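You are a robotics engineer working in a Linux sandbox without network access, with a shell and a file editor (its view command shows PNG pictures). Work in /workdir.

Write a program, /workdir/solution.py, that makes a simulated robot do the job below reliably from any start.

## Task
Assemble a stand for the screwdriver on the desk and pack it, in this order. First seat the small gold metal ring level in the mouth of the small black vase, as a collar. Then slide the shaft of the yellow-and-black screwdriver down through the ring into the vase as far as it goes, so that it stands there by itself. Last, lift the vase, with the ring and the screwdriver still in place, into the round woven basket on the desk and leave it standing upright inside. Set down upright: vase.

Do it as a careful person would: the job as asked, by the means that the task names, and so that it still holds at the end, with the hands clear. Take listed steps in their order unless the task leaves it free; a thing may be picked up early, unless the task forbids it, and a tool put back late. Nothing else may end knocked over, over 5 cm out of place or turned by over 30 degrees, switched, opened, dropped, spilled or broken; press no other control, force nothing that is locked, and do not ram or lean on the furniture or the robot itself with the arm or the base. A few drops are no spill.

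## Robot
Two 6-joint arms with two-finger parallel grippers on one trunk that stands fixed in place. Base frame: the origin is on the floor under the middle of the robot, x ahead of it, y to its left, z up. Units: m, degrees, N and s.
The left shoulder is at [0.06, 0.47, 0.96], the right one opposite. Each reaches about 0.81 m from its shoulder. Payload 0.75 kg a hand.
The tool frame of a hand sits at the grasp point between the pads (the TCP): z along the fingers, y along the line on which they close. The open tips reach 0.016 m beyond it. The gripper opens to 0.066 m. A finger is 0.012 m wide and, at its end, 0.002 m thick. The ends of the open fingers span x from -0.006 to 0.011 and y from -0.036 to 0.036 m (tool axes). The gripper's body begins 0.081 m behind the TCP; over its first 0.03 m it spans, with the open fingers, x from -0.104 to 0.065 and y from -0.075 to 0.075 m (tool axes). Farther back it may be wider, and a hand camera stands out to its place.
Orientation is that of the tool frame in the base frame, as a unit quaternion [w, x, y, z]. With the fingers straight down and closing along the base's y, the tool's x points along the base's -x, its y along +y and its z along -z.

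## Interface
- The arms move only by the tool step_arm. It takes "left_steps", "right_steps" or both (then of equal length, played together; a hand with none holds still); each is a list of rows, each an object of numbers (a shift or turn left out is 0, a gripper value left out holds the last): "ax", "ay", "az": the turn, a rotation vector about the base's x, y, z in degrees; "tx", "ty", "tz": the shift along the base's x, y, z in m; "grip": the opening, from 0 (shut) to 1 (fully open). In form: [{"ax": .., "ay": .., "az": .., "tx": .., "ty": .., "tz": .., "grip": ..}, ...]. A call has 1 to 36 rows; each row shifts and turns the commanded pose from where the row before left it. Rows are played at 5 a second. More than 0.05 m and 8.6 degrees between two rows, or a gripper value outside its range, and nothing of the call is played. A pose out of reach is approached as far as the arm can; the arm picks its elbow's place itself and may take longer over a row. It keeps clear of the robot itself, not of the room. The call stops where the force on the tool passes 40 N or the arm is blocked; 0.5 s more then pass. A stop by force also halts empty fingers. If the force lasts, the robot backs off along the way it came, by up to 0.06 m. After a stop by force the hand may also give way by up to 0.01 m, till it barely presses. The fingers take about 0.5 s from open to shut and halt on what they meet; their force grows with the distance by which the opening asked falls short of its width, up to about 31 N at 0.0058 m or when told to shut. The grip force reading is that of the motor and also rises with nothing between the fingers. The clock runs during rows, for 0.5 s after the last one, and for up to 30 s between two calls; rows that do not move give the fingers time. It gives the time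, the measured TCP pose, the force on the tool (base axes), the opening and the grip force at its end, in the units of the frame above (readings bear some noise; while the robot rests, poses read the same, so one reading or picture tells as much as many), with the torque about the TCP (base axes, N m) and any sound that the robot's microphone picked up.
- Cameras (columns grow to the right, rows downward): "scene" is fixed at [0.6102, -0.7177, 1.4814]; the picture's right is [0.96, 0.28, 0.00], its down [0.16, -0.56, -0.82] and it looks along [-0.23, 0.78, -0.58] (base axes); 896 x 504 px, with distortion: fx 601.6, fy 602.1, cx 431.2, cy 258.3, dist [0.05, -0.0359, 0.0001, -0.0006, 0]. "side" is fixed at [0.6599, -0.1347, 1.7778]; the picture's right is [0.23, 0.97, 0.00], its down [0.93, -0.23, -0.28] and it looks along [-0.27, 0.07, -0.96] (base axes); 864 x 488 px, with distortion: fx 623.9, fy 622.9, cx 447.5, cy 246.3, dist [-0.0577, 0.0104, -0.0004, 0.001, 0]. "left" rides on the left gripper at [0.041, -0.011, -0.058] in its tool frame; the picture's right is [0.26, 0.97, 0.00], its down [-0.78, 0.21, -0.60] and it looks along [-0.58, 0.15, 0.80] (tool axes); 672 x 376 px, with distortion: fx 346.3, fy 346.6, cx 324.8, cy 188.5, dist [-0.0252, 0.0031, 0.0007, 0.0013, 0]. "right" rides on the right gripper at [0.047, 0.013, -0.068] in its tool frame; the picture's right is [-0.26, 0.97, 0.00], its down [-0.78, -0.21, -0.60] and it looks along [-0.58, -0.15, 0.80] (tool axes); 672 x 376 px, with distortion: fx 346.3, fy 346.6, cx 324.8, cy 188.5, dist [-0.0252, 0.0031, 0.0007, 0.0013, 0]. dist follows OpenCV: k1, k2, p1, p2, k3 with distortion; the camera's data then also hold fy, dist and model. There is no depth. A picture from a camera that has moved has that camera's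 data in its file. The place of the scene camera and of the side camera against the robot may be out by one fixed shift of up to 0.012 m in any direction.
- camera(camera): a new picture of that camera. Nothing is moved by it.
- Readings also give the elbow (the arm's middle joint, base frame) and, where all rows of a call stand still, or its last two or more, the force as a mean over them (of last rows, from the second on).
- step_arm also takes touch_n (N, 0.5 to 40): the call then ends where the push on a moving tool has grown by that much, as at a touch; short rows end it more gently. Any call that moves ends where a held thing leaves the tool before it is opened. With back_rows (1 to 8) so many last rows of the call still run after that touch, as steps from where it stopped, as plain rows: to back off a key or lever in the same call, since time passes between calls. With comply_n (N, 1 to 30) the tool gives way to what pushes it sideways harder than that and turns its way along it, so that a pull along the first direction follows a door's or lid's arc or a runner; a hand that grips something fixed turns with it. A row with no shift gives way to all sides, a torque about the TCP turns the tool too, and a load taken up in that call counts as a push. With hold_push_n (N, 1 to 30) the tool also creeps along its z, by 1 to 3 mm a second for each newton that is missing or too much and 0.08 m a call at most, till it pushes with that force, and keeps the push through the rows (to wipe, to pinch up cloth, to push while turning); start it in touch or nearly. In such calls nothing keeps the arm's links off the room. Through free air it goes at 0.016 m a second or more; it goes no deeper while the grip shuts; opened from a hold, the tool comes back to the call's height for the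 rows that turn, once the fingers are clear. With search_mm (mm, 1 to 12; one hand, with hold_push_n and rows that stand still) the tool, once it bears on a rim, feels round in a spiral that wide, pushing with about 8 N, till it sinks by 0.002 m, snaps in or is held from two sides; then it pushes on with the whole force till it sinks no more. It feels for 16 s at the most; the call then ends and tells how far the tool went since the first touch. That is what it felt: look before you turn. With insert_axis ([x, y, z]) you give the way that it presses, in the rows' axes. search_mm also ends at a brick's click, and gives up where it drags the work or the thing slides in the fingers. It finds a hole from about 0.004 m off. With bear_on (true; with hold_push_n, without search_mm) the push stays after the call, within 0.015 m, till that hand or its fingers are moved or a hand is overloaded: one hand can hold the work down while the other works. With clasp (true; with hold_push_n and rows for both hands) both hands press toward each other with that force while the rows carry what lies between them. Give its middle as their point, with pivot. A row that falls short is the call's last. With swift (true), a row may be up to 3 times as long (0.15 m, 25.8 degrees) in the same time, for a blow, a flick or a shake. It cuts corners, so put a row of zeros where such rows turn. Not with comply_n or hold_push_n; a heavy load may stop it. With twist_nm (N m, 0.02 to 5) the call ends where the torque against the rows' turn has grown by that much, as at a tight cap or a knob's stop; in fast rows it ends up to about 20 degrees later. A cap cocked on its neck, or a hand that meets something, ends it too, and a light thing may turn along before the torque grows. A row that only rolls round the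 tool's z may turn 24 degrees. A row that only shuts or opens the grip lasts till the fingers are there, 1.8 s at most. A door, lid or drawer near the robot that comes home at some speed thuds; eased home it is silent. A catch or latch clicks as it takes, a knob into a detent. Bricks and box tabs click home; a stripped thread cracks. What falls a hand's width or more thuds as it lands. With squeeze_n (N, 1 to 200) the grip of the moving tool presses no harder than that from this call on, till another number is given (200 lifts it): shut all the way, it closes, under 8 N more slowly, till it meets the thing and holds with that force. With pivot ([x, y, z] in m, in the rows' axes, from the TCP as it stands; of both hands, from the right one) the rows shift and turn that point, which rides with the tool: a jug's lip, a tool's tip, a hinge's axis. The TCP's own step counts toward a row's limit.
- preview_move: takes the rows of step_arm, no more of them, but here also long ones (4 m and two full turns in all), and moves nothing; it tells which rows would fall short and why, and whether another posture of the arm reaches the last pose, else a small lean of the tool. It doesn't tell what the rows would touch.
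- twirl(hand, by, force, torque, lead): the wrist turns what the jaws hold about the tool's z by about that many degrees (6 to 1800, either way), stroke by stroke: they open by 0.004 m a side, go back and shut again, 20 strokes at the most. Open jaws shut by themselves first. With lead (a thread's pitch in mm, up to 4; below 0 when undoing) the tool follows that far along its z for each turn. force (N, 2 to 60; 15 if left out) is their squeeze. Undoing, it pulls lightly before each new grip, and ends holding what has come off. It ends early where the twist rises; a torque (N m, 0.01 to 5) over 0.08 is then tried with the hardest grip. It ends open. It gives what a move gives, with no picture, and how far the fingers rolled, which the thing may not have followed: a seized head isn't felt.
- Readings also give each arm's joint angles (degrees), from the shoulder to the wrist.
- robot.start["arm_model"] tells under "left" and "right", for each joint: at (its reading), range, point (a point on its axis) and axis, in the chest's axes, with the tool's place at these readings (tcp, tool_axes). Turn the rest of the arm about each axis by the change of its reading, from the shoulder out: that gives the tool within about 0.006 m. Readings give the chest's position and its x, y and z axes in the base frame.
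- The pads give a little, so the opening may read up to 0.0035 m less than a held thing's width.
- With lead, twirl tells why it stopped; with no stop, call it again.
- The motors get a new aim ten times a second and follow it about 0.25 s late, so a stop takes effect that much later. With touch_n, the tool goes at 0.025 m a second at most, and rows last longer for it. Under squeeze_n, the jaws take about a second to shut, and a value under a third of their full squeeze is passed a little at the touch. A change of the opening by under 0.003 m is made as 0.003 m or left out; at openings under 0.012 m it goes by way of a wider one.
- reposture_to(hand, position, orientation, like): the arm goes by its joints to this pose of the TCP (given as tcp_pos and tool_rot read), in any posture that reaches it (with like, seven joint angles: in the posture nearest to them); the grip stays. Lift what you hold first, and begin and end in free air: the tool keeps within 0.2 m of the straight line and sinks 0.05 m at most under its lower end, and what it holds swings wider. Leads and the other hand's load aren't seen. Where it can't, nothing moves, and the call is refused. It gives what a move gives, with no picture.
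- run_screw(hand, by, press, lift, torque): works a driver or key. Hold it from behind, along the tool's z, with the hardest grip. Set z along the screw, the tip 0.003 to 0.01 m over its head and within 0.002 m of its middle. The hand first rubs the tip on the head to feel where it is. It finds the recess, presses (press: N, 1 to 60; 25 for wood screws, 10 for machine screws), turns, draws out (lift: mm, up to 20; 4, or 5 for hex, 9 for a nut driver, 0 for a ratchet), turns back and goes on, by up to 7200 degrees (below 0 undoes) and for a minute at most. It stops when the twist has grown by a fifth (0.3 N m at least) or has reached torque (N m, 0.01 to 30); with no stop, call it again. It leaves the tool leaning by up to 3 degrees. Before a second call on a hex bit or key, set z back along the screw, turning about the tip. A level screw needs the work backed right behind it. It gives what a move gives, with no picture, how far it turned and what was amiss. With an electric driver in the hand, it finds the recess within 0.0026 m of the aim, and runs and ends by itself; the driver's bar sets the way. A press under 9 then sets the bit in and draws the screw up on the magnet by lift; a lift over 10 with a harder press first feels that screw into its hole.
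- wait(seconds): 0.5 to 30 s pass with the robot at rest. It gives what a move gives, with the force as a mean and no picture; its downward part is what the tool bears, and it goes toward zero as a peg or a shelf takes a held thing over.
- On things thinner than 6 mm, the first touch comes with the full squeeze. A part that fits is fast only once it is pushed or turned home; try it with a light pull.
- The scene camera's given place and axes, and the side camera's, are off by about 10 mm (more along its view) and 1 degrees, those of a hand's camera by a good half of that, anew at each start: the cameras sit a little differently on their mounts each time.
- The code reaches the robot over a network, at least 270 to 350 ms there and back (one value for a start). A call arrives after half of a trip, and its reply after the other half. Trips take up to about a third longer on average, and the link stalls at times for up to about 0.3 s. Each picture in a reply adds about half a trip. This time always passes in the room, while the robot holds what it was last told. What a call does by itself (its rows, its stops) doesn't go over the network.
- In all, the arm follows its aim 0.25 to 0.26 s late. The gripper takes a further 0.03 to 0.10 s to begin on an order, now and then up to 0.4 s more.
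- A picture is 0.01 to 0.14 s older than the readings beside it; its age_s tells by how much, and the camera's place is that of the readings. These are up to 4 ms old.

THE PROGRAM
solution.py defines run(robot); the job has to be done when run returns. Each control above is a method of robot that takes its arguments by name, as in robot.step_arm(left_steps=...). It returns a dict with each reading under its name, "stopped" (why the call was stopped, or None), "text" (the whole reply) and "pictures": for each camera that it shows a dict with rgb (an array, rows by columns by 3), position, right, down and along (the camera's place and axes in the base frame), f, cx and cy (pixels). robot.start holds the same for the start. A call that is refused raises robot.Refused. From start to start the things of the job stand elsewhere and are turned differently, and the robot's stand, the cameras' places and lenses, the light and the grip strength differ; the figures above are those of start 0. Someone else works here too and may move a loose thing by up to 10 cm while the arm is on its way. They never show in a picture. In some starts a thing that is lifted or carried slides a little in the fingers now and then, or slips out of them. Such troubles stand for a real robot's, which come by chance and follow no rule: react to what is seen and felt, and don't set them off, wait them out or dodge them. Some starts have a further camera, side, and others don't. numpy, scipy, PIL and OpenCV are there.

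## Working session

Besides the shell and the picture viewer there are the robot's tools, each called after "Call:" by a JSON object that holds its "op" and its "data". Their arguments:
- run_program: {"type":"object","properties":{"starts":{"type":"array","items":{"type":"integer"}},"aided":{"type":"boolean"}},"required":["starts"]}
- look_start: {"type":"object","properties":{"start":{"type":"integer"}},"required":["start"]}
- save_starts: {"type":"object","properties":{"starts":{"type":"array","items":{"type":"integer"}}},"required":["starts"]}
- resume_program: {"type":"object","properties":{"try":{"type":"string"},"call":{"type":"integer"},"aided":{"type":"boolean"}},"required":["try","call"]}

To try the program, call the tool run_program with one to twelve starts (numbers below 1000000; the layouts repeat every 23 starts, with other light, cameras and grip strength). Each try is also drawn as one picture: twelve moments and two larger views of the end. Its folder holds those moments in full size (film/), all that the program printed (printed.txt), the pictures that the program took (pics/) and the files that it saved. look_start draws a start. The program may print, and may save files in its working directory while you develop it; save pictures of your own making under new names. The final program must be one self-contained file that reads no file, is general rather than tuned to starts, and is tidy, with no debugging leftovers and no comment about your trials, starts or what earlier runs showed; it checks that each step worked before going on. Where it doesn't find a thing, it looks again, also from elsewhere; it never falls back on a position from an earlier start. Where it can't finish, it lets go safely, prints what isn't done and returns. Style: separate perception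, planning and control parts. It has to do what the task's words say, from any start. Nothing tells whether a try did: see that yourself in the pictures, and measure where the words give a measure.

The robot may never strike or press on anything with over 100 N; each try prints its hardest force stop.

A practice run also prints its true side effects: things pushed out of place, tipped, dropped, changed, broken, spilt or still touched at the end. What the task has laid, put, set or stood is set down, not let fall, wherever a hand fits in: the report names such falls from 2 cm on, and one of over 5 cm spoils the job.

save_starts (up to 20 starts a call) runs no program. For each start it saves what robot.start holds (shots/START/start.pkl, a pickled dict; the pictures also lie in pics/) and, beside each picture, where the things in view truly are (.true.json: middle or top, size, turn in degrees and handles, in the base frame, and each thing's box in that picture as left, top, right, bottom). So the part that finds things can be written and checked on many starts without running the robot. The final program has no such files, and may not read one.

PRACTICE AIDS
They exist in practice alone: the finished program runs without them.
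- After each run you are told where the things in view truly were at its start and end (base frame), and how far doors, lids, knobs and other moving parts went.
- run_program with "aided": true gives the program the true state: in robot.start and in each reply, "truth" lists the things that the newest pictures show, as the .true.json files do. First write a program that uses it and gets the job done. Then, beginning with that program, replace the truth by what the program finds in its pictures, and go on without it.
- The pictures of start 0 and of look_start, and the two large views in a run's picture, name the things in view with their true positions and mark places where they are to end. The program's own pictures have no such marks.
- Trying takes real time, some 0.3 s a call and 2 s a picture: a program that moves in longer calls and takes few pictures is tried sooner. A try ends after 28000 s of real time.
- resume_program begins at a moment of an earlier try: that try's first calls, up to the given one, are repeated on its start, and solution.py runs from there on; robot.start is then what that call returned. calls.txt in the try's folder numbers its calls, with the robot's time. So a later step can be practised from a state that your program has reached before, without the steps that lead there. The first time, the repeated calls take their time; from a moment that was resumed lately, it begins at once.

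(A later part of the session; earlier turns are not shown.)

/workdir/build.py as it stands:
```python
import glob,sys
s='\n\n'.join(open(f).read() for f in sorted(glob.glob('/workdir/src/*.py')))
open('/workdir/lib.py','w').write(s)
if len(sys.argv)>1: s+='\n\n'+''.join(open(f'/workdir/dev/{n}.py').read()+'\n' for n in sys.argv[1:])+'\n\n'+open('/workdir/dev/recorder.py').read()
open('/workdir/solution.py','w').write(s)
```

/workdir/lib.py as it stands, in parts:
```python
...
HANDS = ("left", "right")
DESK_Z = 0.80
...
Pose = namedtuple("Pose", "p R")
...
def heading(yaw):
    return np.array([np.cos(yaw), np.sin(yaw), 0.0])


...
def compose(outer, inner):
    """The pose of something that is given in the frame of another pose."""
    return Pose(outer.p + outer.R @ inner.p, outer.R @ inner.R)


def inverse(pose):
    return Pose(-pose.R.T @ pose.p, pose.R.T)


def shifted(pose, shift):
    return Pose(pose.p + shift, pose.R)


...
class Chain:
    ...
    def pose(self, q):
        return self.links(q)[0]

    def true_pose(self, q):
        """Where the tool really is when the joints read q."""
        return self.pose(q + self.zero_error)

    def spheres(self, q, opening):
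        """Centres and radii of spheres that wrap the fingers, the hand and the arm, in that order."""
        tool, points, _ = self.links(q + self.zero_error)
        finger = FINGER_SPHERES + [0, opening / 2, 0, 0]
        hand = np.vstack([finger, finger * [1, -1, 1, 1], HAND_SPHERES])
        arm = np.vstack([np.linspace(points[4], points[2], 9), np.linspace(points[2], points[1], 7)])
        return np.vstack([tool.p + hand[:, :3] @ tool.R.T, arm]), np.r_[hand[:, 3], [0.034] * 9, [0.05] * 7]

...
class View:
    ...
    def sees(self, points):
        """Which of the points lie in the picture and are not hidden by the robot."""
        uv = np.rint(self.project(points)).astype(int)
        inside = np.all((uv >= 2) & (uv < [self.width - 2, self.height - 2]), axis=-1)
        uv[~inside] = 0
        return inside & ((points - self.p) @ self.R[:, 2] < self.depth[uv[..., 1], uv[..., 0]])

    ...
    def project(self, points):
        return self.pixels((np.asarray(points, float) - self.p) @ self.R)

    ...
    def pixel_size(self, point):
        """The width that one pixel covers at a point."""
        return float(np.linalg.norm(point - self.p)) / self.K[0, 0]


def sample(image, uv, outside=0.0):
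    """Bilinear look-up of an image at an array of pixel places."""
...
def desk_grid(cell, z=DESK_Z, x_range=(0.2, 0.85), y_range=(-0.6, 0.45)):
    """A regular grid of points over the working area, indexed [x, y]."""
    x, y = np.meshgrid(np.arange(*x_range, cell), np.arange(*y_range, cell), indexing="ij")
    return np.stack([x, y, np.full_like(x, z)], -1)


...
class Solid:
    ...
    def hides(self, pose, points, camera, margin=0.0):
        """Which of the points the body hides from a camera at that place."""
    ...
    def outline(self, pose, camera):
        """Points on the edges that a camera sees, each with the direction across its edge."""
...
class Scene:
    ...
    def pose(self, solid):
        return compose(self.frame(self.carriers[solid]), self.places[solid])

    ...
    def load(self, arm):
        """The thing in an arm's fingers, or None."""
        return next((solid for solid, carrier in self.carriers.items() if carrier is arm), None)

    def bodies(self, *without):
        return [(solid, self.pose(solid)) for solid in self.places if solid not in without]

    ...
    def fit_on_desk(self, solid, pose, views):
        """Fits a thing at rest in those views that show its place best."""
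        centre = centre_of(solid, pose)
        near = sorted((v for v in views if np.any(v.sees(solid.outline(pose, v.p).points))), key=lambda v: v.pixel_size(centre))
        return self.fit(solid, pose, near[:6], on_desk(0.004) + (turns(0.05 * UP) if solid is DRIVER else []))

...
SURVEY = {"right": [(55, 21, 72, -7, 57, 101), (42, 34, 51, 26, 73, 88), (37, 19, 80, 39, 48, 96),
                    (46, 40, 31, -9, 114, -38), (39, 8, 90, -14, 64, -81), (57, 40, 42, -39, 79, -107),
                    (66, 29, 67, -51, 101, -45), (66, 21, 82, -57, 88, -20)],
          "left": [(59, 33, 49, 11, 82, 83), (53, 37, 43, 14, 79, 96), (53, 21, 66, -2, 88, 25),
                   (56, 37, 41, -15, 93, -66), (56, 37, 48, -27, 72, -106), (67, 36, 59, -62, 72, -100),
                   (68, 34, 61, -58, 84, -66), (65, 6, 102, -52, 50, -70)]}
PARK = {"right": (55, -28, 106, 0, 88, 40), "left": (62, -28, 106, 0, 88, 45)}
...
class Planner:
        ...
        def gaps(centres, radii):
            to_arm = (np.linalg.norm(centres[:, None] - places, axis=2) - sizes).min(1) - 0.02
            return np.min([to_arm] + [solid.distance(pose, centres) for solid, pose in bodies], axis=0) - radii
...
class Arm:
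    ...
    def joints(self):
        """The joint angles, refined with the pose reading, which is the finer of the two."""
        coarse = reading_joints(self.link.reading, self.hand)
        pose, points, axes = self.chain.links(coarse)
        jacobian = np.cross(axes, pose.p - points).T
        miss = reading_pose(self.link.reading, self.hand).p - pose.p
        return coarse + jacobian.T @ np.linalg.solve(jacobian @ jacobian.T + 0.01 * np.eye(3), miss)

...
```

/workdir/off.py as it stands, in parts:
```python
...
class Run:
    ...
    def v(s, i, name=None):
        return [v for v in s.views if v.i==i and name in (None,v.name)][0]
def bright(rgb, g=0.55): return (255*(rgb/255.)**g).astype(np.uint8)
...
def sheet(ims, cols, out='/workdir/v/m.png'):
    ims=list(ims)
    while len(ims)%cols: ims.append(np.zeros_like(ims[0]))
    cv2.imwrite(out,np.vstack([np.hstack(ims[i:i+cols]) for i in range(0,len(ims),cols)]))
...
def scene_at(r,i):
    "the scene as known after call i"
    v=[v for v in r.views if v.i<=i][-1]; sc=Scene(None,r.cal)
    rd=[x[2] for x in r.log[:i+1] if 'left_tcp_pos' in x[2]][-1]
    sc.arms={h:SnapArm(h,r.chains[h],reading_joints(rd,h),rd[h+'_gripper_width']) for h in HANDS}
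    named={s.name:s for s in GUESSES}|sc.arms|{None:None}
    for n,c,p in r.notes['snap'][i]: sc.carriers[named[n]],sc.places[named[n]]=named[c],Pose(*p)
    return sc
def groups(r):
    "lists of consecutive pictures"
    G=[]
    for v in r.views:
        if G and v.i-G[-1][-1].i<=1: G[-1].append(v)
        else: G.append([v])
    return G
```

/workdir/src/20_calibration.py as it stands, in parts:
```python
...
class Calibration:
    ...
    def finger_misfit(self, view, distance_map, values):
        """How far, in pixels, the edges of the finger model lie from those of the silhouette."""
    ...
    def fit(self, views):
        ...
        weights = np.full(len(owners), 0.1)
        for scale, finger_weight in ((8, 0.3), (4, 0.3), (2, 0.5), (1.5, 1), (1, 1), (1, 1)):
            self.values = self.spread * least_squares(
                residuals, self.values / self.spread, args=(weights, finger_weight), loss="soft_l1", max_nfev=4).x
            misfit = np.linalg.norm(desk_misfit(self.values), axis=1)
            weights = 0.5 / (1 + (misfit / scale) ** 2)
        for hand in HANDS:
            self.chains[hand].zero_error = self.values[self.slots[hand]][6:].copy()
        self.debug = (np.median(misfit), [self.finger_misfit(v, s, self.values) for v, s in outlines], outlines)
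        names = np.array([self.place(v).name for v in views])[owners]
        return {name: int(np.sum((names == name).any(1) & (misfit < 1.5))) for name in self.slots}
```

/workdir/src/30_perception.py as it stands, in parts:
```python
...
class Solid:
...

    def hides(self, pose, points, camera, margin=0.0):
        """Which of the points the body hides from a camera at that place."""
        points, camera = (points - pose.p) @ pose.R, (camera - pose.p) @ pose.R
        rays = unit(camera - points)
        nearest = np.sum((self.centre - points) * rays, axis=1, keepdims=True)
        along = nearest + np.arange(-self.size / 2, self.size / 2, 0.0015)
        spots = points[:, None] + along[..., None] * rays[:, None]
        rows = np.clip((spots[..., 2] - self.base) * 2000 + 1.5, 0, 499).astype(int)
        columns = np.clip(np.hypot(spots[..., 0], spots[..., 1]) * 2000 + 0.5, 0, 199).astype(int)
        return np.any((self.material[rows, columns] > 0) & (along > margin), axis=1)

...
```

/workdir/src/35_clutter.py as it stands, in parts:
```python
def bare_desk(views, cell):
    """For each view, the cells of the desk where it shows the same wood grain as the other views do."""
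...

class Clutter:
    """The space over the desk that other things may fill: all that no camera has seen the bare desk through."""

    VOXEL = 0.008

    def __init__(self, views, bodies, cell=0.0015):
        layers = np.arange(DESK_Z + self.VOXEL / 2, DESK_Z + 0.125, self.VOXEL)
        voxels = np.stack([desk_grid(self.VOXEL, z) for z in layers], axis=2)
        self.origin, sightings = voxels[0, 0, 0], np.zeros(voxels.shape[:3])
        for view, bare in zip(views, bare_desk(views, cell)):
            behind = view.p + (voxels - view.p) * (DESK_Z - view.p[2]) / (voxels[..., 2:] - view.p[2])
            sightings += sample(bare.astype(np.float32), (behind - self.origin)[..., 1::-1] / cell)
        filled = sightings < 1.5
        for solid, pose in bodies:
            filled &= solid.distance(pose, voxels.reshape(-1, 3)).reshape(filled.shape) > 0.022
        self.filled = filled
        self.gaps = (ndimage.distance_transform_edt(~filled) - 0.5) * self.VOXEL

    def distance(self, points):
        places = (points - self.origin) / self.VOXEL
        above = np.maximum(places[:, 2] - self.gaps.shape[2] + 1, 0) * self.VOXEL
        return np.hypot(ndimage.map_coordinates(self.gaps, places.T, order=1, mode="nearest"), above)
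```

```bash
cd /workdir && cat dev/common.py dev/all.py dev/recorder.py off.py t1.py t3.py t4.py t6.py mkstate.py
```

```text
def setup(rec):
    job = Job(rec)
    views = [View(n, p, rec.start) for n, p in rec.start["pictures"].items()] + job.survey()
    job.calibration.fit(views)
    for s in GUESSES: job.scene.note(s, job.scene.search(s, views).pose, None)
    return job
def resume(rec):
    rec.start["pictures"] = dict.fromkeys(rec.start["cameras"])
    job = Job(rec); rec.start["pictures"] = {}
    cal, scene = job.calibration, job.scene; cal.values = STATE["cal"]
    for h in HANDS: cal.chains[h].zero_error = cal.values[cal.slots[h]][6:].copy()
    named = {s.name: s for s in GUESSES} | job.arms | {None: None}
    for n, c, p in STATE["snap"] or []: scene.carriers[named[n]], scene.places[named[n]] = named[c], Pose(*p)
    return job
def tr(rec, name):
    t = [v for k, v in rec.T.items() if k.endswith(name)][0]; return f"{name} {t['centre']} tilt {t['tilt']}"
def est(job, s):
    p = job.scene.pose(s); return f"{s.name[:5]} {centre_of(s, p).round(4)} {np.degrees(lean(p)):.0f}"
def main(rec):
    job = setup(rec); pl = job.planner; n = lambda: len(rec.log) - 1
    way = pl.take_ring(); job.take(RING, way, FULL_OPENING); print(n(), way.arm.hand, 1000 * job.scene.places[RING].p)
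    job.seat_ring(way.arm); print(n(), est(job, RING), tr(rec, "ring"), tr(rec, "vase"))
    job.level_ring(); print(n(), est(job, RING), tr(rec, "ring"), tr(rec, "vase"))
    way = pl.take_driver(); job.take(DRIVER, way, DRIVER_OPENING); print(n(), way.arm.hand, way.arm.opening, est(job, DRIVER), tr(rec, "driver"))
    job.stand_driver(way.arm); print(n(), est(job, DRIVER), tr(rec, "driver"), tr(rec, "ring"), tr(rec, "vase"))
    way = pl.take_vase(pl.put_vase); job.take(VASE, way, FULL_OPENING); print(n(), way.arm.hand, way.arm.opening, est(job, VASE), tr(rec, "vase"))
    job.pack_vase(way.arm); job.park(way.arm); job.scene.look("scene", "left", "right"); print(n(), est(job, VASE), tr(rec, "vase"), tr(rec, "driver"), tr(rec, "ring"))
import pickle as _pickle, traceback as _tb
np.set_printoptions(precision=4, suppress=True, linewidth=200)
_scenes = []; _init = Scene.__init__
def _hook(self, *a): _init(self, *a); _scenes.append(self)
Scene.__init__ = _hook
class Recorder:
    def __init__(s, robot):
        s.robot, s.start, s.Refused = robot, robot.start, robot.Refused
        if "STATE" in globals(): s.start = {**STATE["start"], **{k: v for k, v in robot.start.items() if k != "pictures"}}
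        s.log = [("start", {}, s.start)]; s.T = {}; s.see(robot.start); s.notes = {"snap": {}}
    def see(s, r):
        for t in r.get("truth") or []: s.T[t["name"]] = t
    def __getattr__(s, name):
        def f(**k):
            s.snap()
            r = getattr(s.robot, name)(**k); s.log.append((name, k, r)); s.see(r); return r
        return f
    def snap(s):
        if _scenes:
            c = _scenes[-1]; s.notes["cal"] = c.calibration.values
            s.notes["snap"][len(s.log) - 1] = [(k.name, getattr(v, "name", getattr(v, "hand", None)), tuple(c.places[k])) for k, v in c.carriers.items()]
    def save(s): s.snap(); _pickle.dump((s.log, s.notes), open("log.pkl", "wb"))
def run(robot):
    rec = Recorder(robot)
    try: main(rec)
    except Exception: _tb.print_exc(file=__import__("sys").stdout)
    finally: rec.save()
import pickle, sys, numpy as np, cv2
from lib import *
np.set_printoptions(precision=4, suppress=True, linewidth=200)
class Run:
        s.log, s.notes = pickle.load(open(f'/workdir/runs/{path}/log.pkl','rb'))
        s.start = s.log[0][2]
        s.chains = {h: Chain(s.start, h) for h in HANDS}
        s.views = []; s.T = {}; reading = s.start; T={}
        for i,(n,k,r) in enumerate(s.log):
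            if 'left_tcp_pos' in r: reading = r
            for t in r.get('truth') or []: T[t['name']] = t
            for c,p in (r.get('pictures') or {}).items():
                v = View(c,p,reading); v.i = i; v.T = dict(T); s.views.append(v)
        s.T = T
        s.cal = Calibration(s.chains, s.start.get('cameras') or list(s.start['pictures']))
        import os
        if os.path.exists(f'/workdir/runs/{path}/cal.npy'): s.notes['cal']=np.load(f'/workdir/runs/{path}/cal.npy')
        if 'cal' in s.notes and len(s.notes['cal'])==len(s.cal.values): s.apply(s.notes['cal'])
    def apply(s, values):
        s.cal.values = values
        for h in HANDS: s.chains[h].zero_error = values[s.cal.slots[h]][6:].copy()
        for v in s.views: s.cal.place(v)
    def v(s, i, name=None):
        return [v for v in s.views if v.i==i and name in (None,v.name)][0]
def bright(rgb, g=0.55): return (255*(rgb/255.)**g).astype(np.uint8)
def crop(v, centre, half, out=400, lines=(), g=0.55):
    c = v.project(centre); r = half/v.pixel_size(centre); k = out/(2*r)
    M = np.array([[k,0,out/2-k*c[0]],[0,k,out/2-k*c[1]]])
    im = cv2.warpAffine(bright(v.rgb,g)[...,::-1].copy(), M, (out,out), flags=cv2.INTER_CUBIC)
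    for pts,col in lines:
        for u in v.project(pts).reshape(-1,2):
            u = M@np.r_[u,1]
            if np.all(np.abs(u)<5000): cv2.circle(im,(int(u[0]*16),int(u[1]*16)),16,col,-1,cv2.LINE_AA,4)
    cv2.putText(im,f'{getattr(v,"i","")} {v.name}',(3,14),0,0.5,(0,255,255),1)
    return im
def sheet(ims, cols, out='/workdir/v/m.png'):
    ims=list(ims)
    while len(ims)%cols: ims.append(np.zeros_like(ims[0]))
    cv2.imwrite(out,np.vstack([np.hstack(ims[i:i+cols]) for i in range(0,len(ims),cols)]))
def circle(c, r, n=40, axis=UP):
    a=np.linspace(0,2*np.pi,n,endpoint=False); F=frame_about(axis)
    return np.asarray(c)+r*(np.cos(a)[:,None]*F[:,0]+np.sin(a)[:,None]*F[:,1])
def show(v, items, centre, half, out=450, g=0.5):
    lines=[]
    for solid,pose in items:
        o=solid.outline(pose,v.p); ok=v.sees(o.points)
        for s2,p2 in items:
            if s2 is not solid: ok&=~s2.hides(p2,o.points,v.p)
        lines+=[(o.points[ok&~o.yellow],(0,0,255)),(o.points[ok&o.yellow],(255,0,255))]
    return crop(v,centre,half,out,[l for l in lines if len(l[0])],g)
def stand(xy,z=DESK_Z): return Pose(np.array([xy[0],xy[1],z]),np.eye(3))
class SnapArm:
    def __init__(s,h,c,q,op=.066): s.hand,s.chain,s.joints,s.opening=h,c,q,op
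    pose=property(lambda s:s.chain.true_pose(s.joints))
def scene_at(r,i):
    "the scene as known after call i"
    v=[v for v in r.views if v.i<=i][-1]; sc=Scene(None,r.cal)
    rd=[x[2] for x in r.log[:i+1] if 'left_tcp_pos' in x[2]][-1]
    sc.arms={h:SnapArm(h,r.chains[h],reading_joints(rd,h),rd[h+'_gripper_width']) for h in HANDS}
    named={s.name:s for s in GUESSES}|sc.arms|{None:None}
    for n,c,p in r.notes['snap'][i]: sc.carriers[named[n]],sc.places[named[n]]=named[c],Pose(*p)
    return sc
def groups(r):
    "lists of consecutive pictures"
    G=[]
    for v in r.views:
        if G and v.i-G[-1][-1].i<=1: G[-1].append(v)
        else: G.append([v])
    return G
from off import *
import time
class FakeArm:
    def __init__(s,h,c): s.hand,s.chain=h,c; s.joints=np.radians(PARK[h]); s.opening=.066
    pose=property(lambda s:s.chain.true_pose(s.joints))
if __name__=='__main__':
  for name in sys.argv[1:]:
    r=Run(name); sc=Scene(None,r.cal); t=time.time()
    for s in GUESSES: m=sc.search(s,r.views); sc.note(s,m.pose,None); print(s.name,m.pose.p,round(m.score,2))
    print(time.time()-t); t=time.time()
    arms={h:FakeArm(h,r.chains[h]) for h in HANDS}; pl=Planner(arms,sc)
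    w=pl.take_ring(); print(w.arm.hand,w.cost,np.degrees(w.entry),time.time()-t)
    print(len(pl.route(w.arm,w.entry)))
    t=time.time(); print(sc.track(r.views[-4:]),time.time()-t)
from off import *
for name in sys.argv[1:]:
  r=Run(name); ims=[]
  for g in groups(r):
    i=g[-1].i
    if i<42 or not r.notes['snap'].get(i-1): continue
    sc=scene_at(r,i-1); out=f'{i} '+'+'.join(v.name[:2] for v in g)
    for s in [s for s,c in sc.carriers.items() if c is None]:
        m=sc.fit_on_desk(s,sc.pose(s),g); out+=' | %s %.2f/%.1f %2.0f'%(s.name[:4],m.score,m.seen,1000*np.linalg.norm(centre_of(s,m.pose)-centre_of(s,sc.pose(s))))
    print(out)
  ims=[show(v,sc.bodies(BASKET),sc.pose(VASE).p+UP*.06,0.09,420) for v in g]+[cv2.resize(g[0].rgb[...,::-1],(420,420))]
  if name==sys.argv[1]: sheet(ims,3)
from t1 import *
L=np.load('layouts.npy'); s=pickle.load(open('shots/0/start.pkl','rb'))
arms={h:FakeArm(h,Chain(s,h)) for h in HANDS}
def d(w): return 'None' if not w else '%s %.1f %s'%(w.arm.hand[0],w.cost,np.degrees(w.entry).round().astype(int))
for i in [int(a) for a in sys.argv[1:]] or range(23):
    l=L[i]; sc=Scene(None,None); pl=Planner(arms,sc)
    sc.note(VASE,standing(l[0:2]),None); sc.note(RING,standing(l[2:4],.8045),None); sc.note(DRIVER,lying_driver(l[4:6]+[.1,0],0),None); sc.note(BASKET,standing(l[6:8]),None)
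    t=time.time(); w=pl.take_ring(); h=compose(inverse(sc.pose(RING)),w.goal); out=f'{i} {l[:2]} ring {w.arm.hand[0]} {w.cost:.1f} tilt {np.degrees(np.arcsin(-w.goal.R[2,0])):.0f}'
    sc.note(RING,standing(l[0:2],.911),VASE); w=pl.press_ring([0,np.pi]); out+=f' press {w.arm.hand[0]} {w.cost:.1f}'
    w=pl.take_driver()
    if w:
        h=compose(inverse(sc.pose(DRIVER)),w.goal); p=pl.put_driver(w.arm,h)
        out+=f' | drv {w.cost-p.cost:.1f} t{np.degrees(np.arcsin(w.goal.R[0,2])):.0f} r{np.degrees(np.arcsin(w.goal.R[1,2])):.0f} a{h.p[2]:.3f} put {d(p)}'
    else: out+=' | drv None'
    sc.note(DRIVER,standing(l[0:2],.812),VASE)
    w=pl.take_vase(pl.put_vase)
    if w:
        h=compose(inverse(sc.pose(VASE)),w.goal); p=pl.put_vase(w.arm,h)
        out+=f' | vase {w.arm.hand[0]} {w.cost-p.cost:.1f} p{np.degrees(np.arcsin(-w.goal.R[2,2])):.0f} put {p.cost:.1f} off {np.linalg.norm(compose(p.goal,inverse(h)).p[:2]-l[6:8])*1000:.0f}'
    else: out+=' | vase None'
    print(out,'%.0fs'%(time.time()-t))
from off import *
import time
ims=[]
for name in sys.argv[1:]:
    r=Run(name); V=[v for v in r.views if v.i<=41]; sc=Scene(None,r.cal)
    for s in GUESSES: sc.note(s,sc.search(s,V).pose,None)
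    t=time.time(); c=Clutter(V,sc.bodies()); print(time.time()-t)
    H=(c.filled*np.arange(1,c.filled.shape[2]+1)).max(2)
    im=cv2.applyColorMap((H*255/c.filled.shape[2]).astype(np.uint8),cv2.COLORMAP_TURBO); im=cv2.resize(im,None,fx=6,fy=6,interpolation=0)
    def px(p): return tuple(((np.array(p[:2])-c.origin[:2])[::-1]/c.VOXEL*6+3).astype(int).tolist())
    for n,t in V[-1].T.items():
        if 'size' in t:
            a=np.array(t['centre']); s=np.array(t['size']); s=s[[1,0,2]] if abs(abs(t['yaw'])-90)<20 else s
            cv2.rectangle(im,px(a-s/2),px(a+s/2),(255,255,255),1); cv2.putText(im,'%s %.0f'%(n[-6:],1000*(t['foot_top_z'][1]-.8)),px(a),0,.45,(255,255,255),1)
    ims.append(im)
sheet(ims,2)
import pickle,sys,base64
log,notes=pickle.load(open(f'/workdir/runs/{sys.argv[1]}/log.pkl','rb')); n=int(sys.argv[2])
s=log[0][2]; start={k:s[k] for k in ('arm_model','chest position')}; start['pictures']={}; start['cameras']=s.get('cameras') or list(s['pictures'])
st=dict(start=start,cal=notes['cal'],snap=notes.get('snap',{}).get(n))
open('/workdir/dev/state.py','w').write('import pickle as _p, base64 as _b\nSTATE = _p.loads(_b.b64decode(%r))\n'%base64.b64encode(pickle.dumps(st)))
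```

View /workdir/start0/pics/000_scene.png

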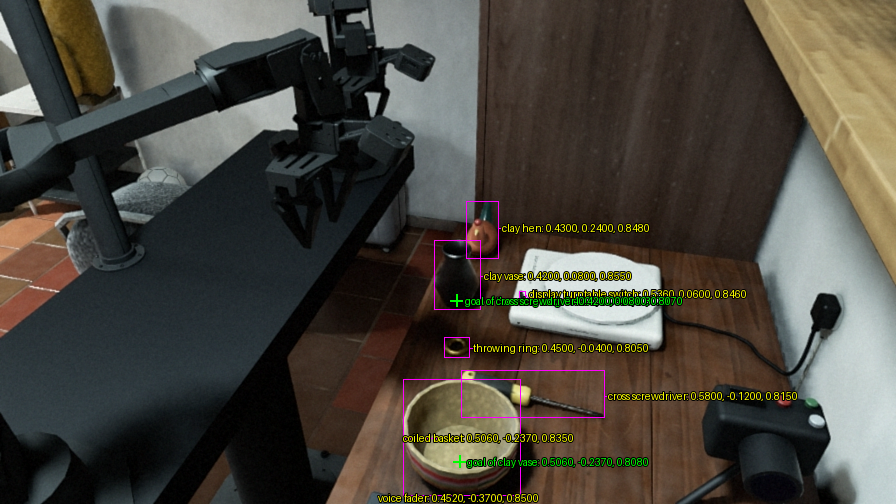

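```bash
cd /workdir && python3 build.py && ls runs | tr '\n' ' ' && cat > t7.py <<'EOF'
from off import *
rng=np.random.default_rng(0)
for name in sys.argv[1:]:
  r=Run(name)
  for g in groups(r):
    i=g[-1].i
    if i<42 or not r.notes['snap'].get(i-1): continue
    sc=scene_at(r,i-1); out=f'{i} '+'+'.join(v.name[:2] for v in g)
    for s in [s for s,c in sc.carriers.items() if c is None]:
        p=sc.pose(s); m=sc.fit_on_desk(s,p,g); F=[]
        for k in range(6):
            mm=sc.fit_on_desk(s,shifted(p,rng.uniform(.03,.1)*heading(rng.uniform(0,6.28))),g)
            if mm.seen>.4: F.append(mm.score)
        out+=' | %s %.2f/%.1f f%.2f'%(s.name[:4],m.score,m.seen,max(F+[0]))
    print(out)
EOF
time python3 t7.py 018_start4 018_start2
```

```text
003_start2 004_start2 004_start6 005_start3 006_start2 006_start9 007_start2 008_start2 009_start2 010_start2 011_start2 012_start18 012_start19 012_start20 013_start2 014_start2 014_start20 014_start4 015_start2 016_start20 017_start2 018_start2 018_start4 45 le+sc+si | vase 0.17/1.1 f0.19 | bask 0.25/2.6 f0.11 | ring 0.60/2.2 f0.07 | scre 0.31/2.8 f0.07
48 le+sc | vase 0.00/0.0 f0.08 | bask 0.24/1.3 f0.12 | ring 0.65/1.9 f0.03 | scre 0.36/1.8 f0.13
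51 le+sc | vase 0.00/0.0 f0.27 | bask 0.21/1.1 f0.10 | ring 0.65/2.0 f0.15 | scre 0.38/1.7 f0.20
59 le+sc | vase 0.18/0.3 f0.18 | bask 0.25/1.3 f0.15 | scre 0.34/1.5 f0.13
62 le+sc | vase 0.25/1.4 f0.15 | bask 0.22/1.0 f0.12 | scre 0.29/1.5 f0.14
65 le+sc | vase 0.32/1.5 f0.20 | bask 0.22/1.0 f0.13 | scre 0.32/1.5 f0.11
68 le+sc | vase 0.35/1.3 f0.15 | bask 0.22/1.0 f0.10 | scre 0.32/1.5 f0.12
80 le+sc+si | vase 0.36/1.6 f0.14 | bask 0.20/2.0 f0.12 | scre 0.27/2.7 f0.11
83 le+sc | vase 0.31/1.5 f0.16 | bask 0.22/1.0 f0.10 | scre 0.29/1.4 f0.08
92 le+sc+si | vase 0.35/1.6 f0.18 | bask 0.20/2.0 f0.11 | scre 0.26/2.4 f0.11
96 le+sc+si | vase 0.24/1.3 f0.13 | bask 0.20/2.0 f0.09 | scre 0.33/2.2 f0.14
99 le+sc | vase 0.15/0.3 f0.14 | bask 0.23/1.0 f0.15 | scre 0.38/1.4 f0.08
102 le+sc | vase 0.12/0.3 f0.12 | bask 0.22/1.0 f0.11 | scre 0.40/1.3 f0.08
107 le+sc | vase 0.39/0.3 f0.15 | bask 0.23/1.0 f0.12
112 le+sc+ri+si | vase 0.21/2.8 f0.12 | bask 0.26/3.7 f0.08
117 le+sc+ri+si | vase 0.22/2.8 f0.16 | bask 0.25/3.6 f0.09
122 le+sc+ri+si | vase 0.26/2.7 f0.15 | bask 0.25/3.5 f0.10
127 le+sc+ri+si | vase 0.32/2.5 f0.21 | bask 0.25/3.1 f0.08
134 sc+ri+le+si | vase 0.30/3.0 f0.14 | bask 0.24/3.0 f0.09
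139 ri+sc+si | vase 0.28/2.0 f0.14 | bask 0.18/2.0 f0.08
142 ri+sc | vase 0.42/1.2 f0.21 | bask 0.22/1.0 f0.11
145 ri+sc | vase 0.44/1.1 f0.18 | bask 0.22/1.0 f0.08
150 ri+sc | bask 0.22/1.0 f0.10
154 ri+sc+si | bask 0.15/1.5 f0.11
158 ri+sc+si | bask 0.24/1.4 f0.16
166 sc+le+ri | bask 0.27/1.7 f0.11
45 le+sc+si | vase 0.18/1.3 f0.13 | bask 0.21/2.3 f0.09 | ring 0.59/2.8 f0.09 | scre 0.29/3.0 f0.11
48 le+sc | vase 0.18/0.1 f0.27 | bask 0.24/1.3 f0.13 | ring 0.61/2.0 f0.08 | scre 0.35/2.0 f0.12
51 le+sc | vase 0.00/0.0 f0.15 | bask 0.21/1.1 f0.11 | ring 0.61/2.0 f0.06 | scre 0.38/2.0 f0.15
57 le+sc | vase 0.21/0.2 f0.17 | bask 0.23/1.1 f0.11 | scre 0.32/1.6 f0.11
60 le+sc | vase 0.35/1.6 f0.15 | bask 0.22/1.0 f0.11 | scre 0.30/1.7 f0.04
65 le+sc | vase 0.34/1.6 f0.16 | bask 0.21/1.0 f0.12 | scre 0.32/1.7 f0.11
68 le+sc | vase 0.39/1.4 f0.14 | bask 0.21/1.0 f0.09 | scre 0.32/1.7 f0.13
80 le+sc+si | vase 0.25/1.9 f0.15 | bask 0.20/2.0 f0.11 | scre 0.27/2.8 f0.03
83 le+sc | vase 0.31/1.6 f0.15 | bask 0.23/1.7 f0.12 | scre 0.28/1.3 f0.12
91 le+sc+si | vase 0.31/1.8 f0.13 | bask 0.19/2.5 f0.12 | scre 0.27/2.3 f0.09
96 ri+sc+si | vase 0.19/0.8 f0.08 | bask 0.20/1.5 f0.13 | scre 0.31/2.2 f0.14
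99 ri+sc | vase 0.18/0.2 f0.15 | bask 0.22/1.1 f0.17 | scre 0.38/1.5 f0.13
102 ri+sc | vase 0.16/0.7 f0.15 | bask 0.18/1.1 f0.15 | scre 0.37/1.4 f0.12
real	0m39.024s
user	1m3.326s
sys	0m0.771s
```

```bash
cd /workdir && cat > t8.py <<'EOF'
from off import *
rng=np.random.default_rng(0)
def likeness(sc, solid, pose, view, before, earlier):
    o=solid.outline(pose,view.p)
    offsets=np.arange(-3,4)*1.2*view.pixel_size(pose.p)
    spots=o.points[:,None]+offsets[:,None]*o.across[:,None]
    sh=before.p-pose.p
    shown=view.sees(o.points)&earlier.sees(o.points+sh)
    for other,place in sc.bodies(solid): shown&=~other.hides(place,o.points,view.p)
    if shown.sum()<8: return 0,0
    a,b=(np.diff(sample(v.colours,v.project(s[shown])),axis=1).reshape(shown.sum(),-1) for v,s in ((view,spots),(earlier,spots+sh)))
    na,nb=(np.sum(x*x,1) for x in (a,b))
    w=o.lengths[shown]*nb/(nb+.02)
    c=np.sum(a*b,1)/np.sqrt((na+.002)*(nb+.002))
    return w@c/w.sum(), o.lengths[shown].sum()/o.lengths.sum()
for name in sys.argv[1:]:
  r=Run(name); G=groups(r); ref={v.name:v for v in r.views if 38<=v.i<=41}; sc0=scene_at(r,44)
  for g in G:
    i=g[-1].i
    if i<42 or not r.notes['snap'].get(i-1): continue
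    sc=scene_at(r,i-1); out=f'{i}'
    for s in [s for s,c in sc.carriers.items() if c is None]:
        p=sc.pose(s); out+=' | '+s.name[:4]
        for v in g:
            if v.name not in ref or np.linalg.norm(v.p-ref[v.name].p)>.03: continue
            c,seen=likeness(sc,s,p,v,sc0.pose(s),ref[v.name]); F=[]
            for k in range(8):
                cc,ss=likeness(sc,s,shifted(p,rng.uniform(.02,.1)*heading(rng.uniform(0,6.28))),v,sc0.pose(s),ref[v.name])
                if ss>.25: F.append(cc)
            out+=' %s %.0f/%.0f f%.0f'%(v.name[:2],100*c,10*seen,100*max(F+[0]))
    print(out)
EOF
time python3 t8.py 018_start4 018_start2
```

```text
45 | vase sc 93/3 f19 si 87/8 f23 | bask sc 99/10 f4 si 98/10 f8 | ring sc 95/10 f3 si 59/4 f0 | scre sc 99/8 f12 si 99/10 f5
48 | vase sc 0/0 f5 | bask sc 97/10 f16 | ring sc 64/10 f2 | scre sc 81/8 f16
51 | vase sc 0/0 f18 | bask sc 95/10 f6 | ring sc 42/10 f10 | scre sc 85/8 f29
59 | vase sc 86/3 f35 | bask sc 96/10 f7 | scre sc 94/8 f13
62 | vase sc 94/10 f11 | bask sc 98/10 f7 | scre sc 83/8 f13
65 | vase sc 95/9 f20 | bask sc 95/10 f14 | scre sc 93/9 f5
68 | vase sc 87/8 f18 | bask sc 94/10 f8 | scre sc 95/9 f16
80 | vase sc 69/9 f10 si 73/1 f12 | bask sc 95/10 f10 si 94/10 f10 | scre sc 95/9 f8 si 90/10 f10
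83 | vase sc 63/10 f14 | bask sc 95/10 f5 | scre sc 95/9 f7
92 | vase sc 71/10 f24 si 0/0 f15 | bask sc 95/10 f9 si 93/10 f10 | scre sc 90/9 f8 si 95/10 f13
96 | vase sc 81/3 f4 si 47/9 f0 | bask sc 95/10 f7 si 93/10 f19 | scre sc 86/9 f16 si 95/7 f14
99 | vase sc 76/4 f7 | bask sc 95/10 f8 | scre sc 83/8 f4
102 | vase sc 94/3 f35 | bask sc 95/10 f6 | scre sc 80/7 f8
107 | vase sc 72/3 f0 | bask sc 92/10 f11
112 | vase sc 65/10 f10 ri 79/4 f15 si 42/9 f21 | bask sc 92/10 f4 ri 89/10 f13 si 94/10 f7
117 | vase sc 70/10 f25 ri 88/4 f0 si 50/9 f20 | bask sc 89/10 f16 ri 87/10 f9 si 93/10 f15
122 | vase sc 71/10 f25 ri 87/4 f23 si 52/8 f19 | bask sc 88/10 f8 ri 86/10 f12 si 92/10 f12
127 | vase sc 70/9 f9 ri 86/4 f2 si 53/7 f12 | bask sc 89/10 f7 ri 88/10 f7 si 92/10 f0
134 | vase sc 71/9 f16 ri 87/4 f21 si 50/8 f12 | bask sc 88/10 f5 ri 88/10 f7 si 91/10 f11
139 | vase sc 60/8 f21 si 37/8 f17 | bask sc 85/10 f4 si 89/10 f4
142 | vase sc 61/7 f2 | bask sc 90/10 f1
145 | vase sc 56/6 f10 | bask sc 90/10 f4
150 | bask sc 90/10 f5
154 | bask sc 49/7 f4 si 54/8 f5
158 | bask sc 60/6 f16 si 80/7 f11
166 | bask sc 73/8 f3 le 0/0 f0 ri 70/8 f3
45 | vase sc 82/4 f33 si 92/9 f18 | bask sc 99/10 f7 si 99/10 f10 | ring sc 99/10 f6 si 100/9 f21 | scre sc 99/10 f10 si 99/10 f10
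48 | vase sc 99/1 f8 | bask sc 96/10 f1 | ring sc 92/10 f17 | scre sc 92/10 f24
51 | vase sc 0/0 f26 | bask sc 97/10 f0 | ring sc 58/10 f11 | scre sc 96/10 f19
57 | vase sc 55/2 f8 | bask sc 97/10 f4 | scre sc 96/10 f3
60 | vase sc 82/10 f6 | bask sc 98/10 f7 | scre sc 92/10 f8
65 | vase sc 85/9 f8 | bask sc 97/10 f14 | scre sc 88/10 f6
68 | vase sc 83/9 f8 | bask sc 97/10 f3 | scre sc 86/10 f20
80 | vase sc 50/10 f4 si 50/3 f7 | bask sc 97/10 f11 si 98/10 f8 | scre sc 84/10 f15 si 82/10 f15
83 | vase sc 50/10 f11 | bask sc 97/10 f0 | scre sc 84/10 f5
91 | vase sc 50/10 f22 si 58/2 f24 | bask sc 96/10 f9 si 96/10 f7 | scre sc 97/10 f20 si 92/10 f8
96 | vase sc 0/0 f35 si 56/8 f12 | bask sc 76/10 f6 si 95/4 f9 | scre sc 80/10 f10 si 67/6 f35
99 | vase sc 30/3 f5 | bask sc 72/10 f0 | scre sc 89/9 f19
102 | vase sc 48/7 f36 | bask sc 73/10 f12 | scre sc 87/7 f12
real	0m5.920s
user	0m5.428s
sys	0m0.522s
```

```bash
cd /workdir && cat > t9.py <<'EOF'
from off import *
r=Run('018_start4')
for h in HANDS:
    c=r.chains[h]; p=c.pose(np.radians(PARK[h])); print(h,p.p,p.R[:,2],p.R[:,0], np.degrees(c.limits).round().tolist())
    for a in SURVEY[h]:
        q=np.radians(a); p=c.pose(q); q2=q-np.radians([0,14,0,0,0,0]); cs,rs=c.spheres(q,.066); cs2,_=c.spheres(q2,.066)
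        print('  ',p.p.round(2),(cs[:,2]-rs).min().round(3),c.pose(q2).p.round(2),(cs2[:,2]-rs).min().round(3))
V=[v for v in r.views if 38<=v.i<=41]
ims=[cv2.resize(bright(v.rgb)[...,::-1],(560,315)) for v in V]; sheet(ims,2)
EOF
python3 t9.py
```

```text
left [0.1793 0.2461 1.1213] [ 0.1143 -0.2139 -0.9702] [-0.9466  0.2729 -0.1717] [[-175.0, 175.0], [-104.0, 70.0], [2.0, 178.0], [-175.0, 175.0], [-105.0, 126.0], [-175.0, 175.0]]
   [ 0.32 -0.03  1.03] 0.91 [ 0.3  -0.    1.17] 0.91
   [ 0.38 -0.03  1.03] 0.91 [ 0.36 -0.    1.18] 0.91
   [0.35 0.09 1.04] 0.91 [0.34 0.12 1.15] 0.91
   [0.41 0.04 1.04] 0.91 [0.39 0.07 1.17] 0.91
   [0.47 0.02 1.03] 0.91 [0.45 0.05 1.17] 0.91
   [0.44 0.   1.05] 0.91 [0.43 0.04 1.18] 0.91
   [0.41 0.04 1.04] 0.91 [0.4  0.08 1.17] 0.91
   [0.37 0.1  1.03] 0.91 [0.35 0.12 1.14] 0.91
right [ 0.2057 -0.2623  1.1214] [ 0.1395  0.1983 -0.9702] [-0.953  -0.2392 -0.1859] [[-175.0, 175.0], [-104.0, 70.0], [2.0, 178.0], [-175.0, 175.0], [-105.0, 126.0], [-175.0, 175.0]]
   [ 0.4  -0.02  1.03] 0.91 [ 0.38 -0.05  1.17] 0.91
   [ 0.44 -0.01  1.04] 0.91 [ 0.42 -0.04  1.18] 0.91
   [ 0.45 -0.06  1.04] 0.91 [ 0.43 -0.08  1.18] 0.91
   [ 0.43 -0.13  1.05] 0.91 [ 0.4  -0.15  1.17] 0.91
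   [ 0.45 -0.21  1.02] 0.91 [ 0.42 -0.23  1.13] 0.91
   [ 0.49 -0.04  1.05] 0.91 [ 0.47 -0.07  1.19] 0.91
   [ 0.38 -0.13  1.04] 0.91 [ 0.37 -0.16  1.15] 0.91
   [ 0.39 -0.14  1.04] 0.91 [ 0.38 -0.17  1.15] 0.91
```

View /workdir/v/m.png

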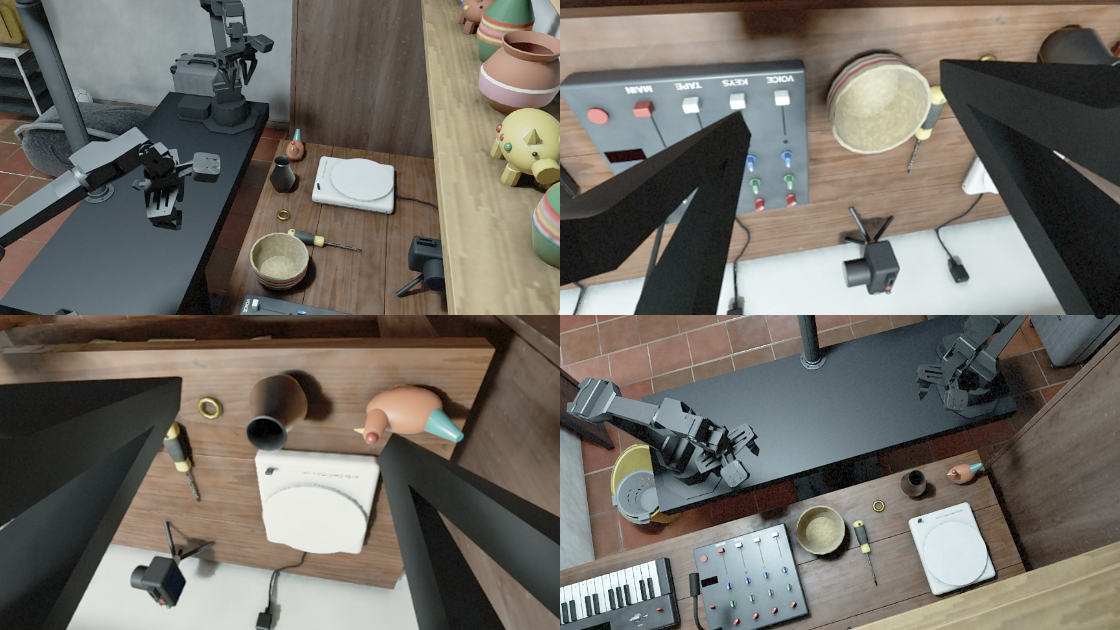

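```bash
cd /workdir && cat > t10.py <<'EOF'
from off import *
import copy
r=Run('018_start4'); L=np.load('layouts.npy'); rng=np.random.default_rng(0)
def pts(xy,zs,rad):
    P=[]
    for p in xy:
        for k in range(8):
            d=rng.uniform(0,.07)*heading(rng.uniform(0,6.28))+rad*heading(rng.uniform(0,6.28))
            P.append([p[0]+d[0],p[1]+d[1],rng.uniform(*zs)])
    return np.array(P)
S={'vase':pts(L[:,:2],(.82,.92),.03),'shaft':pts(L[:,:2],(.91,1.0),0),'ring':pts(L[:,2:4],(.8,.81),.01),'drv':pts(L[:,4:6]-[.04,0],(.8,.83),.03),'bask':pts(L[:,6:8],(.82,.87),.06)}
W={'right':[3,1,1,.5,1],'left':[3,1,1,1,1]}
for h in HANDS:
    v=[v for v in r.views if v.i<=41 and v.name==h][-1]; c=r.chains[h]
    rel=compose(inverse(c.true_pose(v.joints[h])),Pose(v.p,v.R)); out=[]
    for q5 in range(40,100,6):
      for q7 in range(-40,70,8):
        q=np.array(PARK[h],float); q[4]=q5; q[5]=q7
        w=copy.copy(v); w.p,w.R=compose(c.pose(np.radians(q)),rel)
        cov=[w.sees(P).mean() for P in S.values()]
        out.append((np.dot(cov,W[h]),q5,q7,np.round(cov,2),c.pose(np.radians(q)).p.round(2)))
    for o in sorted(out,key=lambda o:-o[0])[:6]: print(h,o)
    print([o for o in out if o[1]==88 and o[2] in(40,48)])
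EOF
python3 t10.py
```

```text
left (np.float64(6.951086956521739), 94, 8, array([0.99, 0.99, 1.  , 1.  , 0.99]), array([0.17, 0.26, 1.12]))
left (np.float64(6.923913043478261), 88, 8, array([0.99, 0.97, 1.  , 1.  , 0.98]), array([0.18, 0.25, 1.12]))
left (np.float64(6.907608695652174), 94, 0, array([0.98, 0.97, 1.  , 1.  , 1.  ]), array([0.17, 0.26, 1.12]))
left (np.float64(6.885869565217392), 94, 16, array([1.  , 1.  , 1.  , 1.  , 0.89]), array([0.17, 0.26, 1.12]))
left (np.float64(6.853260869565218), 88, 0, array([0.98, 0.9 , 1.  , 1.  , 1.  ]), array([0.18, 0.25, 1.12]))
left (np.float64(6.8478260869565215), 82, 8, array([0.98, 0.95, 1.  , 1.  , 0.97]), array([0.19, 0.23, 1.13]))
[(np.float64(5.815217391304348), 88, 40, array([0.99, 1.  , 0.91, 0.85, 0.08]), array([0.18, 0.25, 1.12])), (np.float64(5.211956521739131), 88, 48, array([0.98, 0.99, 0.67, 0.52, 0.09]), array([0.18, 0.25, 1.12]))]
right (np.float64(6.345108695652174), 82, -16, array([1.  , 1.  , 1.  , 0.97, 0.86]), array([ 0.22, -0.25,  1.13]))
right (np.float64(6.334239130434782), 82, -8, array([0.99, 1.  , 1.  , 0.97, 0.88]), array([ 0.22, -0.25,  1.13]))
right (np.float64(6.317934782608695), 88, -8, array([1.  , 1.  , 1.  , 0.94, 0.85]), array([ 0.21, -0.26,  1.12]))
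right (np.float64(6.288043478260869), 88, -16, array([1.  , 1.  , 1.  , 0.82, 0.88]), array([ 0.21, -0.26,  1.12]))
right (np.float64(6.263586956521739), 82, -24, array([1.  , 1.  , 1.  , 0.98, 0.77]), array([ 0.22, -0.25,  1.13]))
right (np.float64(6.252717391304348), 94, 0, array([0.98, 0.99, 1.  , 0.99, 0.81]), array([ 0.19, -0.28,  1.12]))
[(np.float64(2.567934782608696), 88, 40, array([0.25, 0.  , 0.38, 0.9 , 0.99]), array([ 0.21, -0.26,  1.12])), (np.float64(3.016304347826087), 88, 48, array([0.39, 0.03, 0.47, 0.73, 0.99]), array([ 0.21, -0.26,  1.12]))]
```

```bash
cd /workdir
python3 - <<'EOF'
import re
p='src/20_calibration.py'; s=open(p).read()
s=s.replace("        self.debug = (np.median(misfit), [self.finger_misfit(v, s, self.values) for v, s in outlines], outlines)\n","")
open(p,'w').write(s)
p='src/35_clutter.py'; s=open(p).read()
s=s[:s.index('class Clutter')]+'''class Clutter:
    """The space over the desk that other things may fill: all that no camera has seen the bare desk through."""

    VOXEL = 0.008

    def __init__(self, views, bodies, cell=0.0015):
        layers = np.arange(DESK_Z + self.VOXEL / 2, DESK_Z + 0.125, self.VOXEL)
        voxels = np.stack([desk_grid(self.VOXEL, z) for z in layers], axis=2)
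        self.origin, sightings = voxels[0, 0, 0], np.zeros(voxels.shape[:3])
        for view, bare in zip(views, bare_desk(views, cell)):
            behind = view.p + (voxels - view.p) * (DESK_Z - view.p[2]) / (voxels[..., 2:] - view.p[2])
            sightings += sample(bare.astype(np.float32), (behind - self.origin)[..., 1::-1] / cell)
        filled = sightings < 1.5

        desk = np.zeros(filled.shape[:2], np.uint8)
        free = np.argwhere(ndimage.binary_opening(~filled[..., 0], iterations=2))
        if len(free):
            cv2.fillConvexPoly(desk, cv2.convexHull(free[:, ::-1].astype(np.int32)), 1)
        known = np.zeros_like(desk, bool)
        for solid, pose in bodies:
            centres, radii = solid.spheres(pose)
            known |= np.any(np.linalg.norm(voxels[:, :, :1, :2] - centres[:, :2], axis=-1) < radii + 0.012, axis=-1)
        feet = ndimage.binary_opening(filled[..., 0] & ndimage.binary_erosion(desk) & ~known, np.ones((3, 3)))
        self.filled = np.logical_and.accumulate(filled | (layers < DESK_Z + 0.03), axis=2) & filled
        self.filled &= (ndimage.binary_dilation(feet, iterations=2) & ~known)[..., None]
        self.filled[0, 0, 0] = True
        self.gaps = (ndimage.distance_transform_edt(~self.filled) - 0.5) * self.VOXEL

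    def distance(self, points):
        places = (points - self.origin) / self.VOXEL
        above = np.maximum(places[:, 2] - self.gaps.shape[2] + 1, 0) * self.VOXEL
        return np.hypot(ndimage.map_coordinates(self.gaps, places.T, order=1, mode="nearest"), above)
'''
open(p,'w').write(s)
p='src/30_perception.py'; s=open(p).read()
s=s.replace('''    def hides(self, pose, points, camera, margin=0.0):''','''    def spheres(self, pose):
        """Centres and radii of spheres along the axis, each as wide as the body is near it."""
        heights = np.linspace(self.base, self.height, int((self.height - self.base) / 0.012) + 2)
        near = np.abs(self.starts[:, 1] - heights[:, None]) < 0.008
        return pose.p + heights[:, None] * pose.R[:, 2], np.max(near * self.starts[:, 0], axis=1)

    def hides(self, pose, points, camera, margin=0.0):''')
open(p,'w').write(s)
EOF
python3 build.py && python3 t6.py 012_start18 012_start19 014_start4 018_start2
```

```text
1.3715989589691162
1.2696514129638672
1.2481672763824463
1.262195110321045
```

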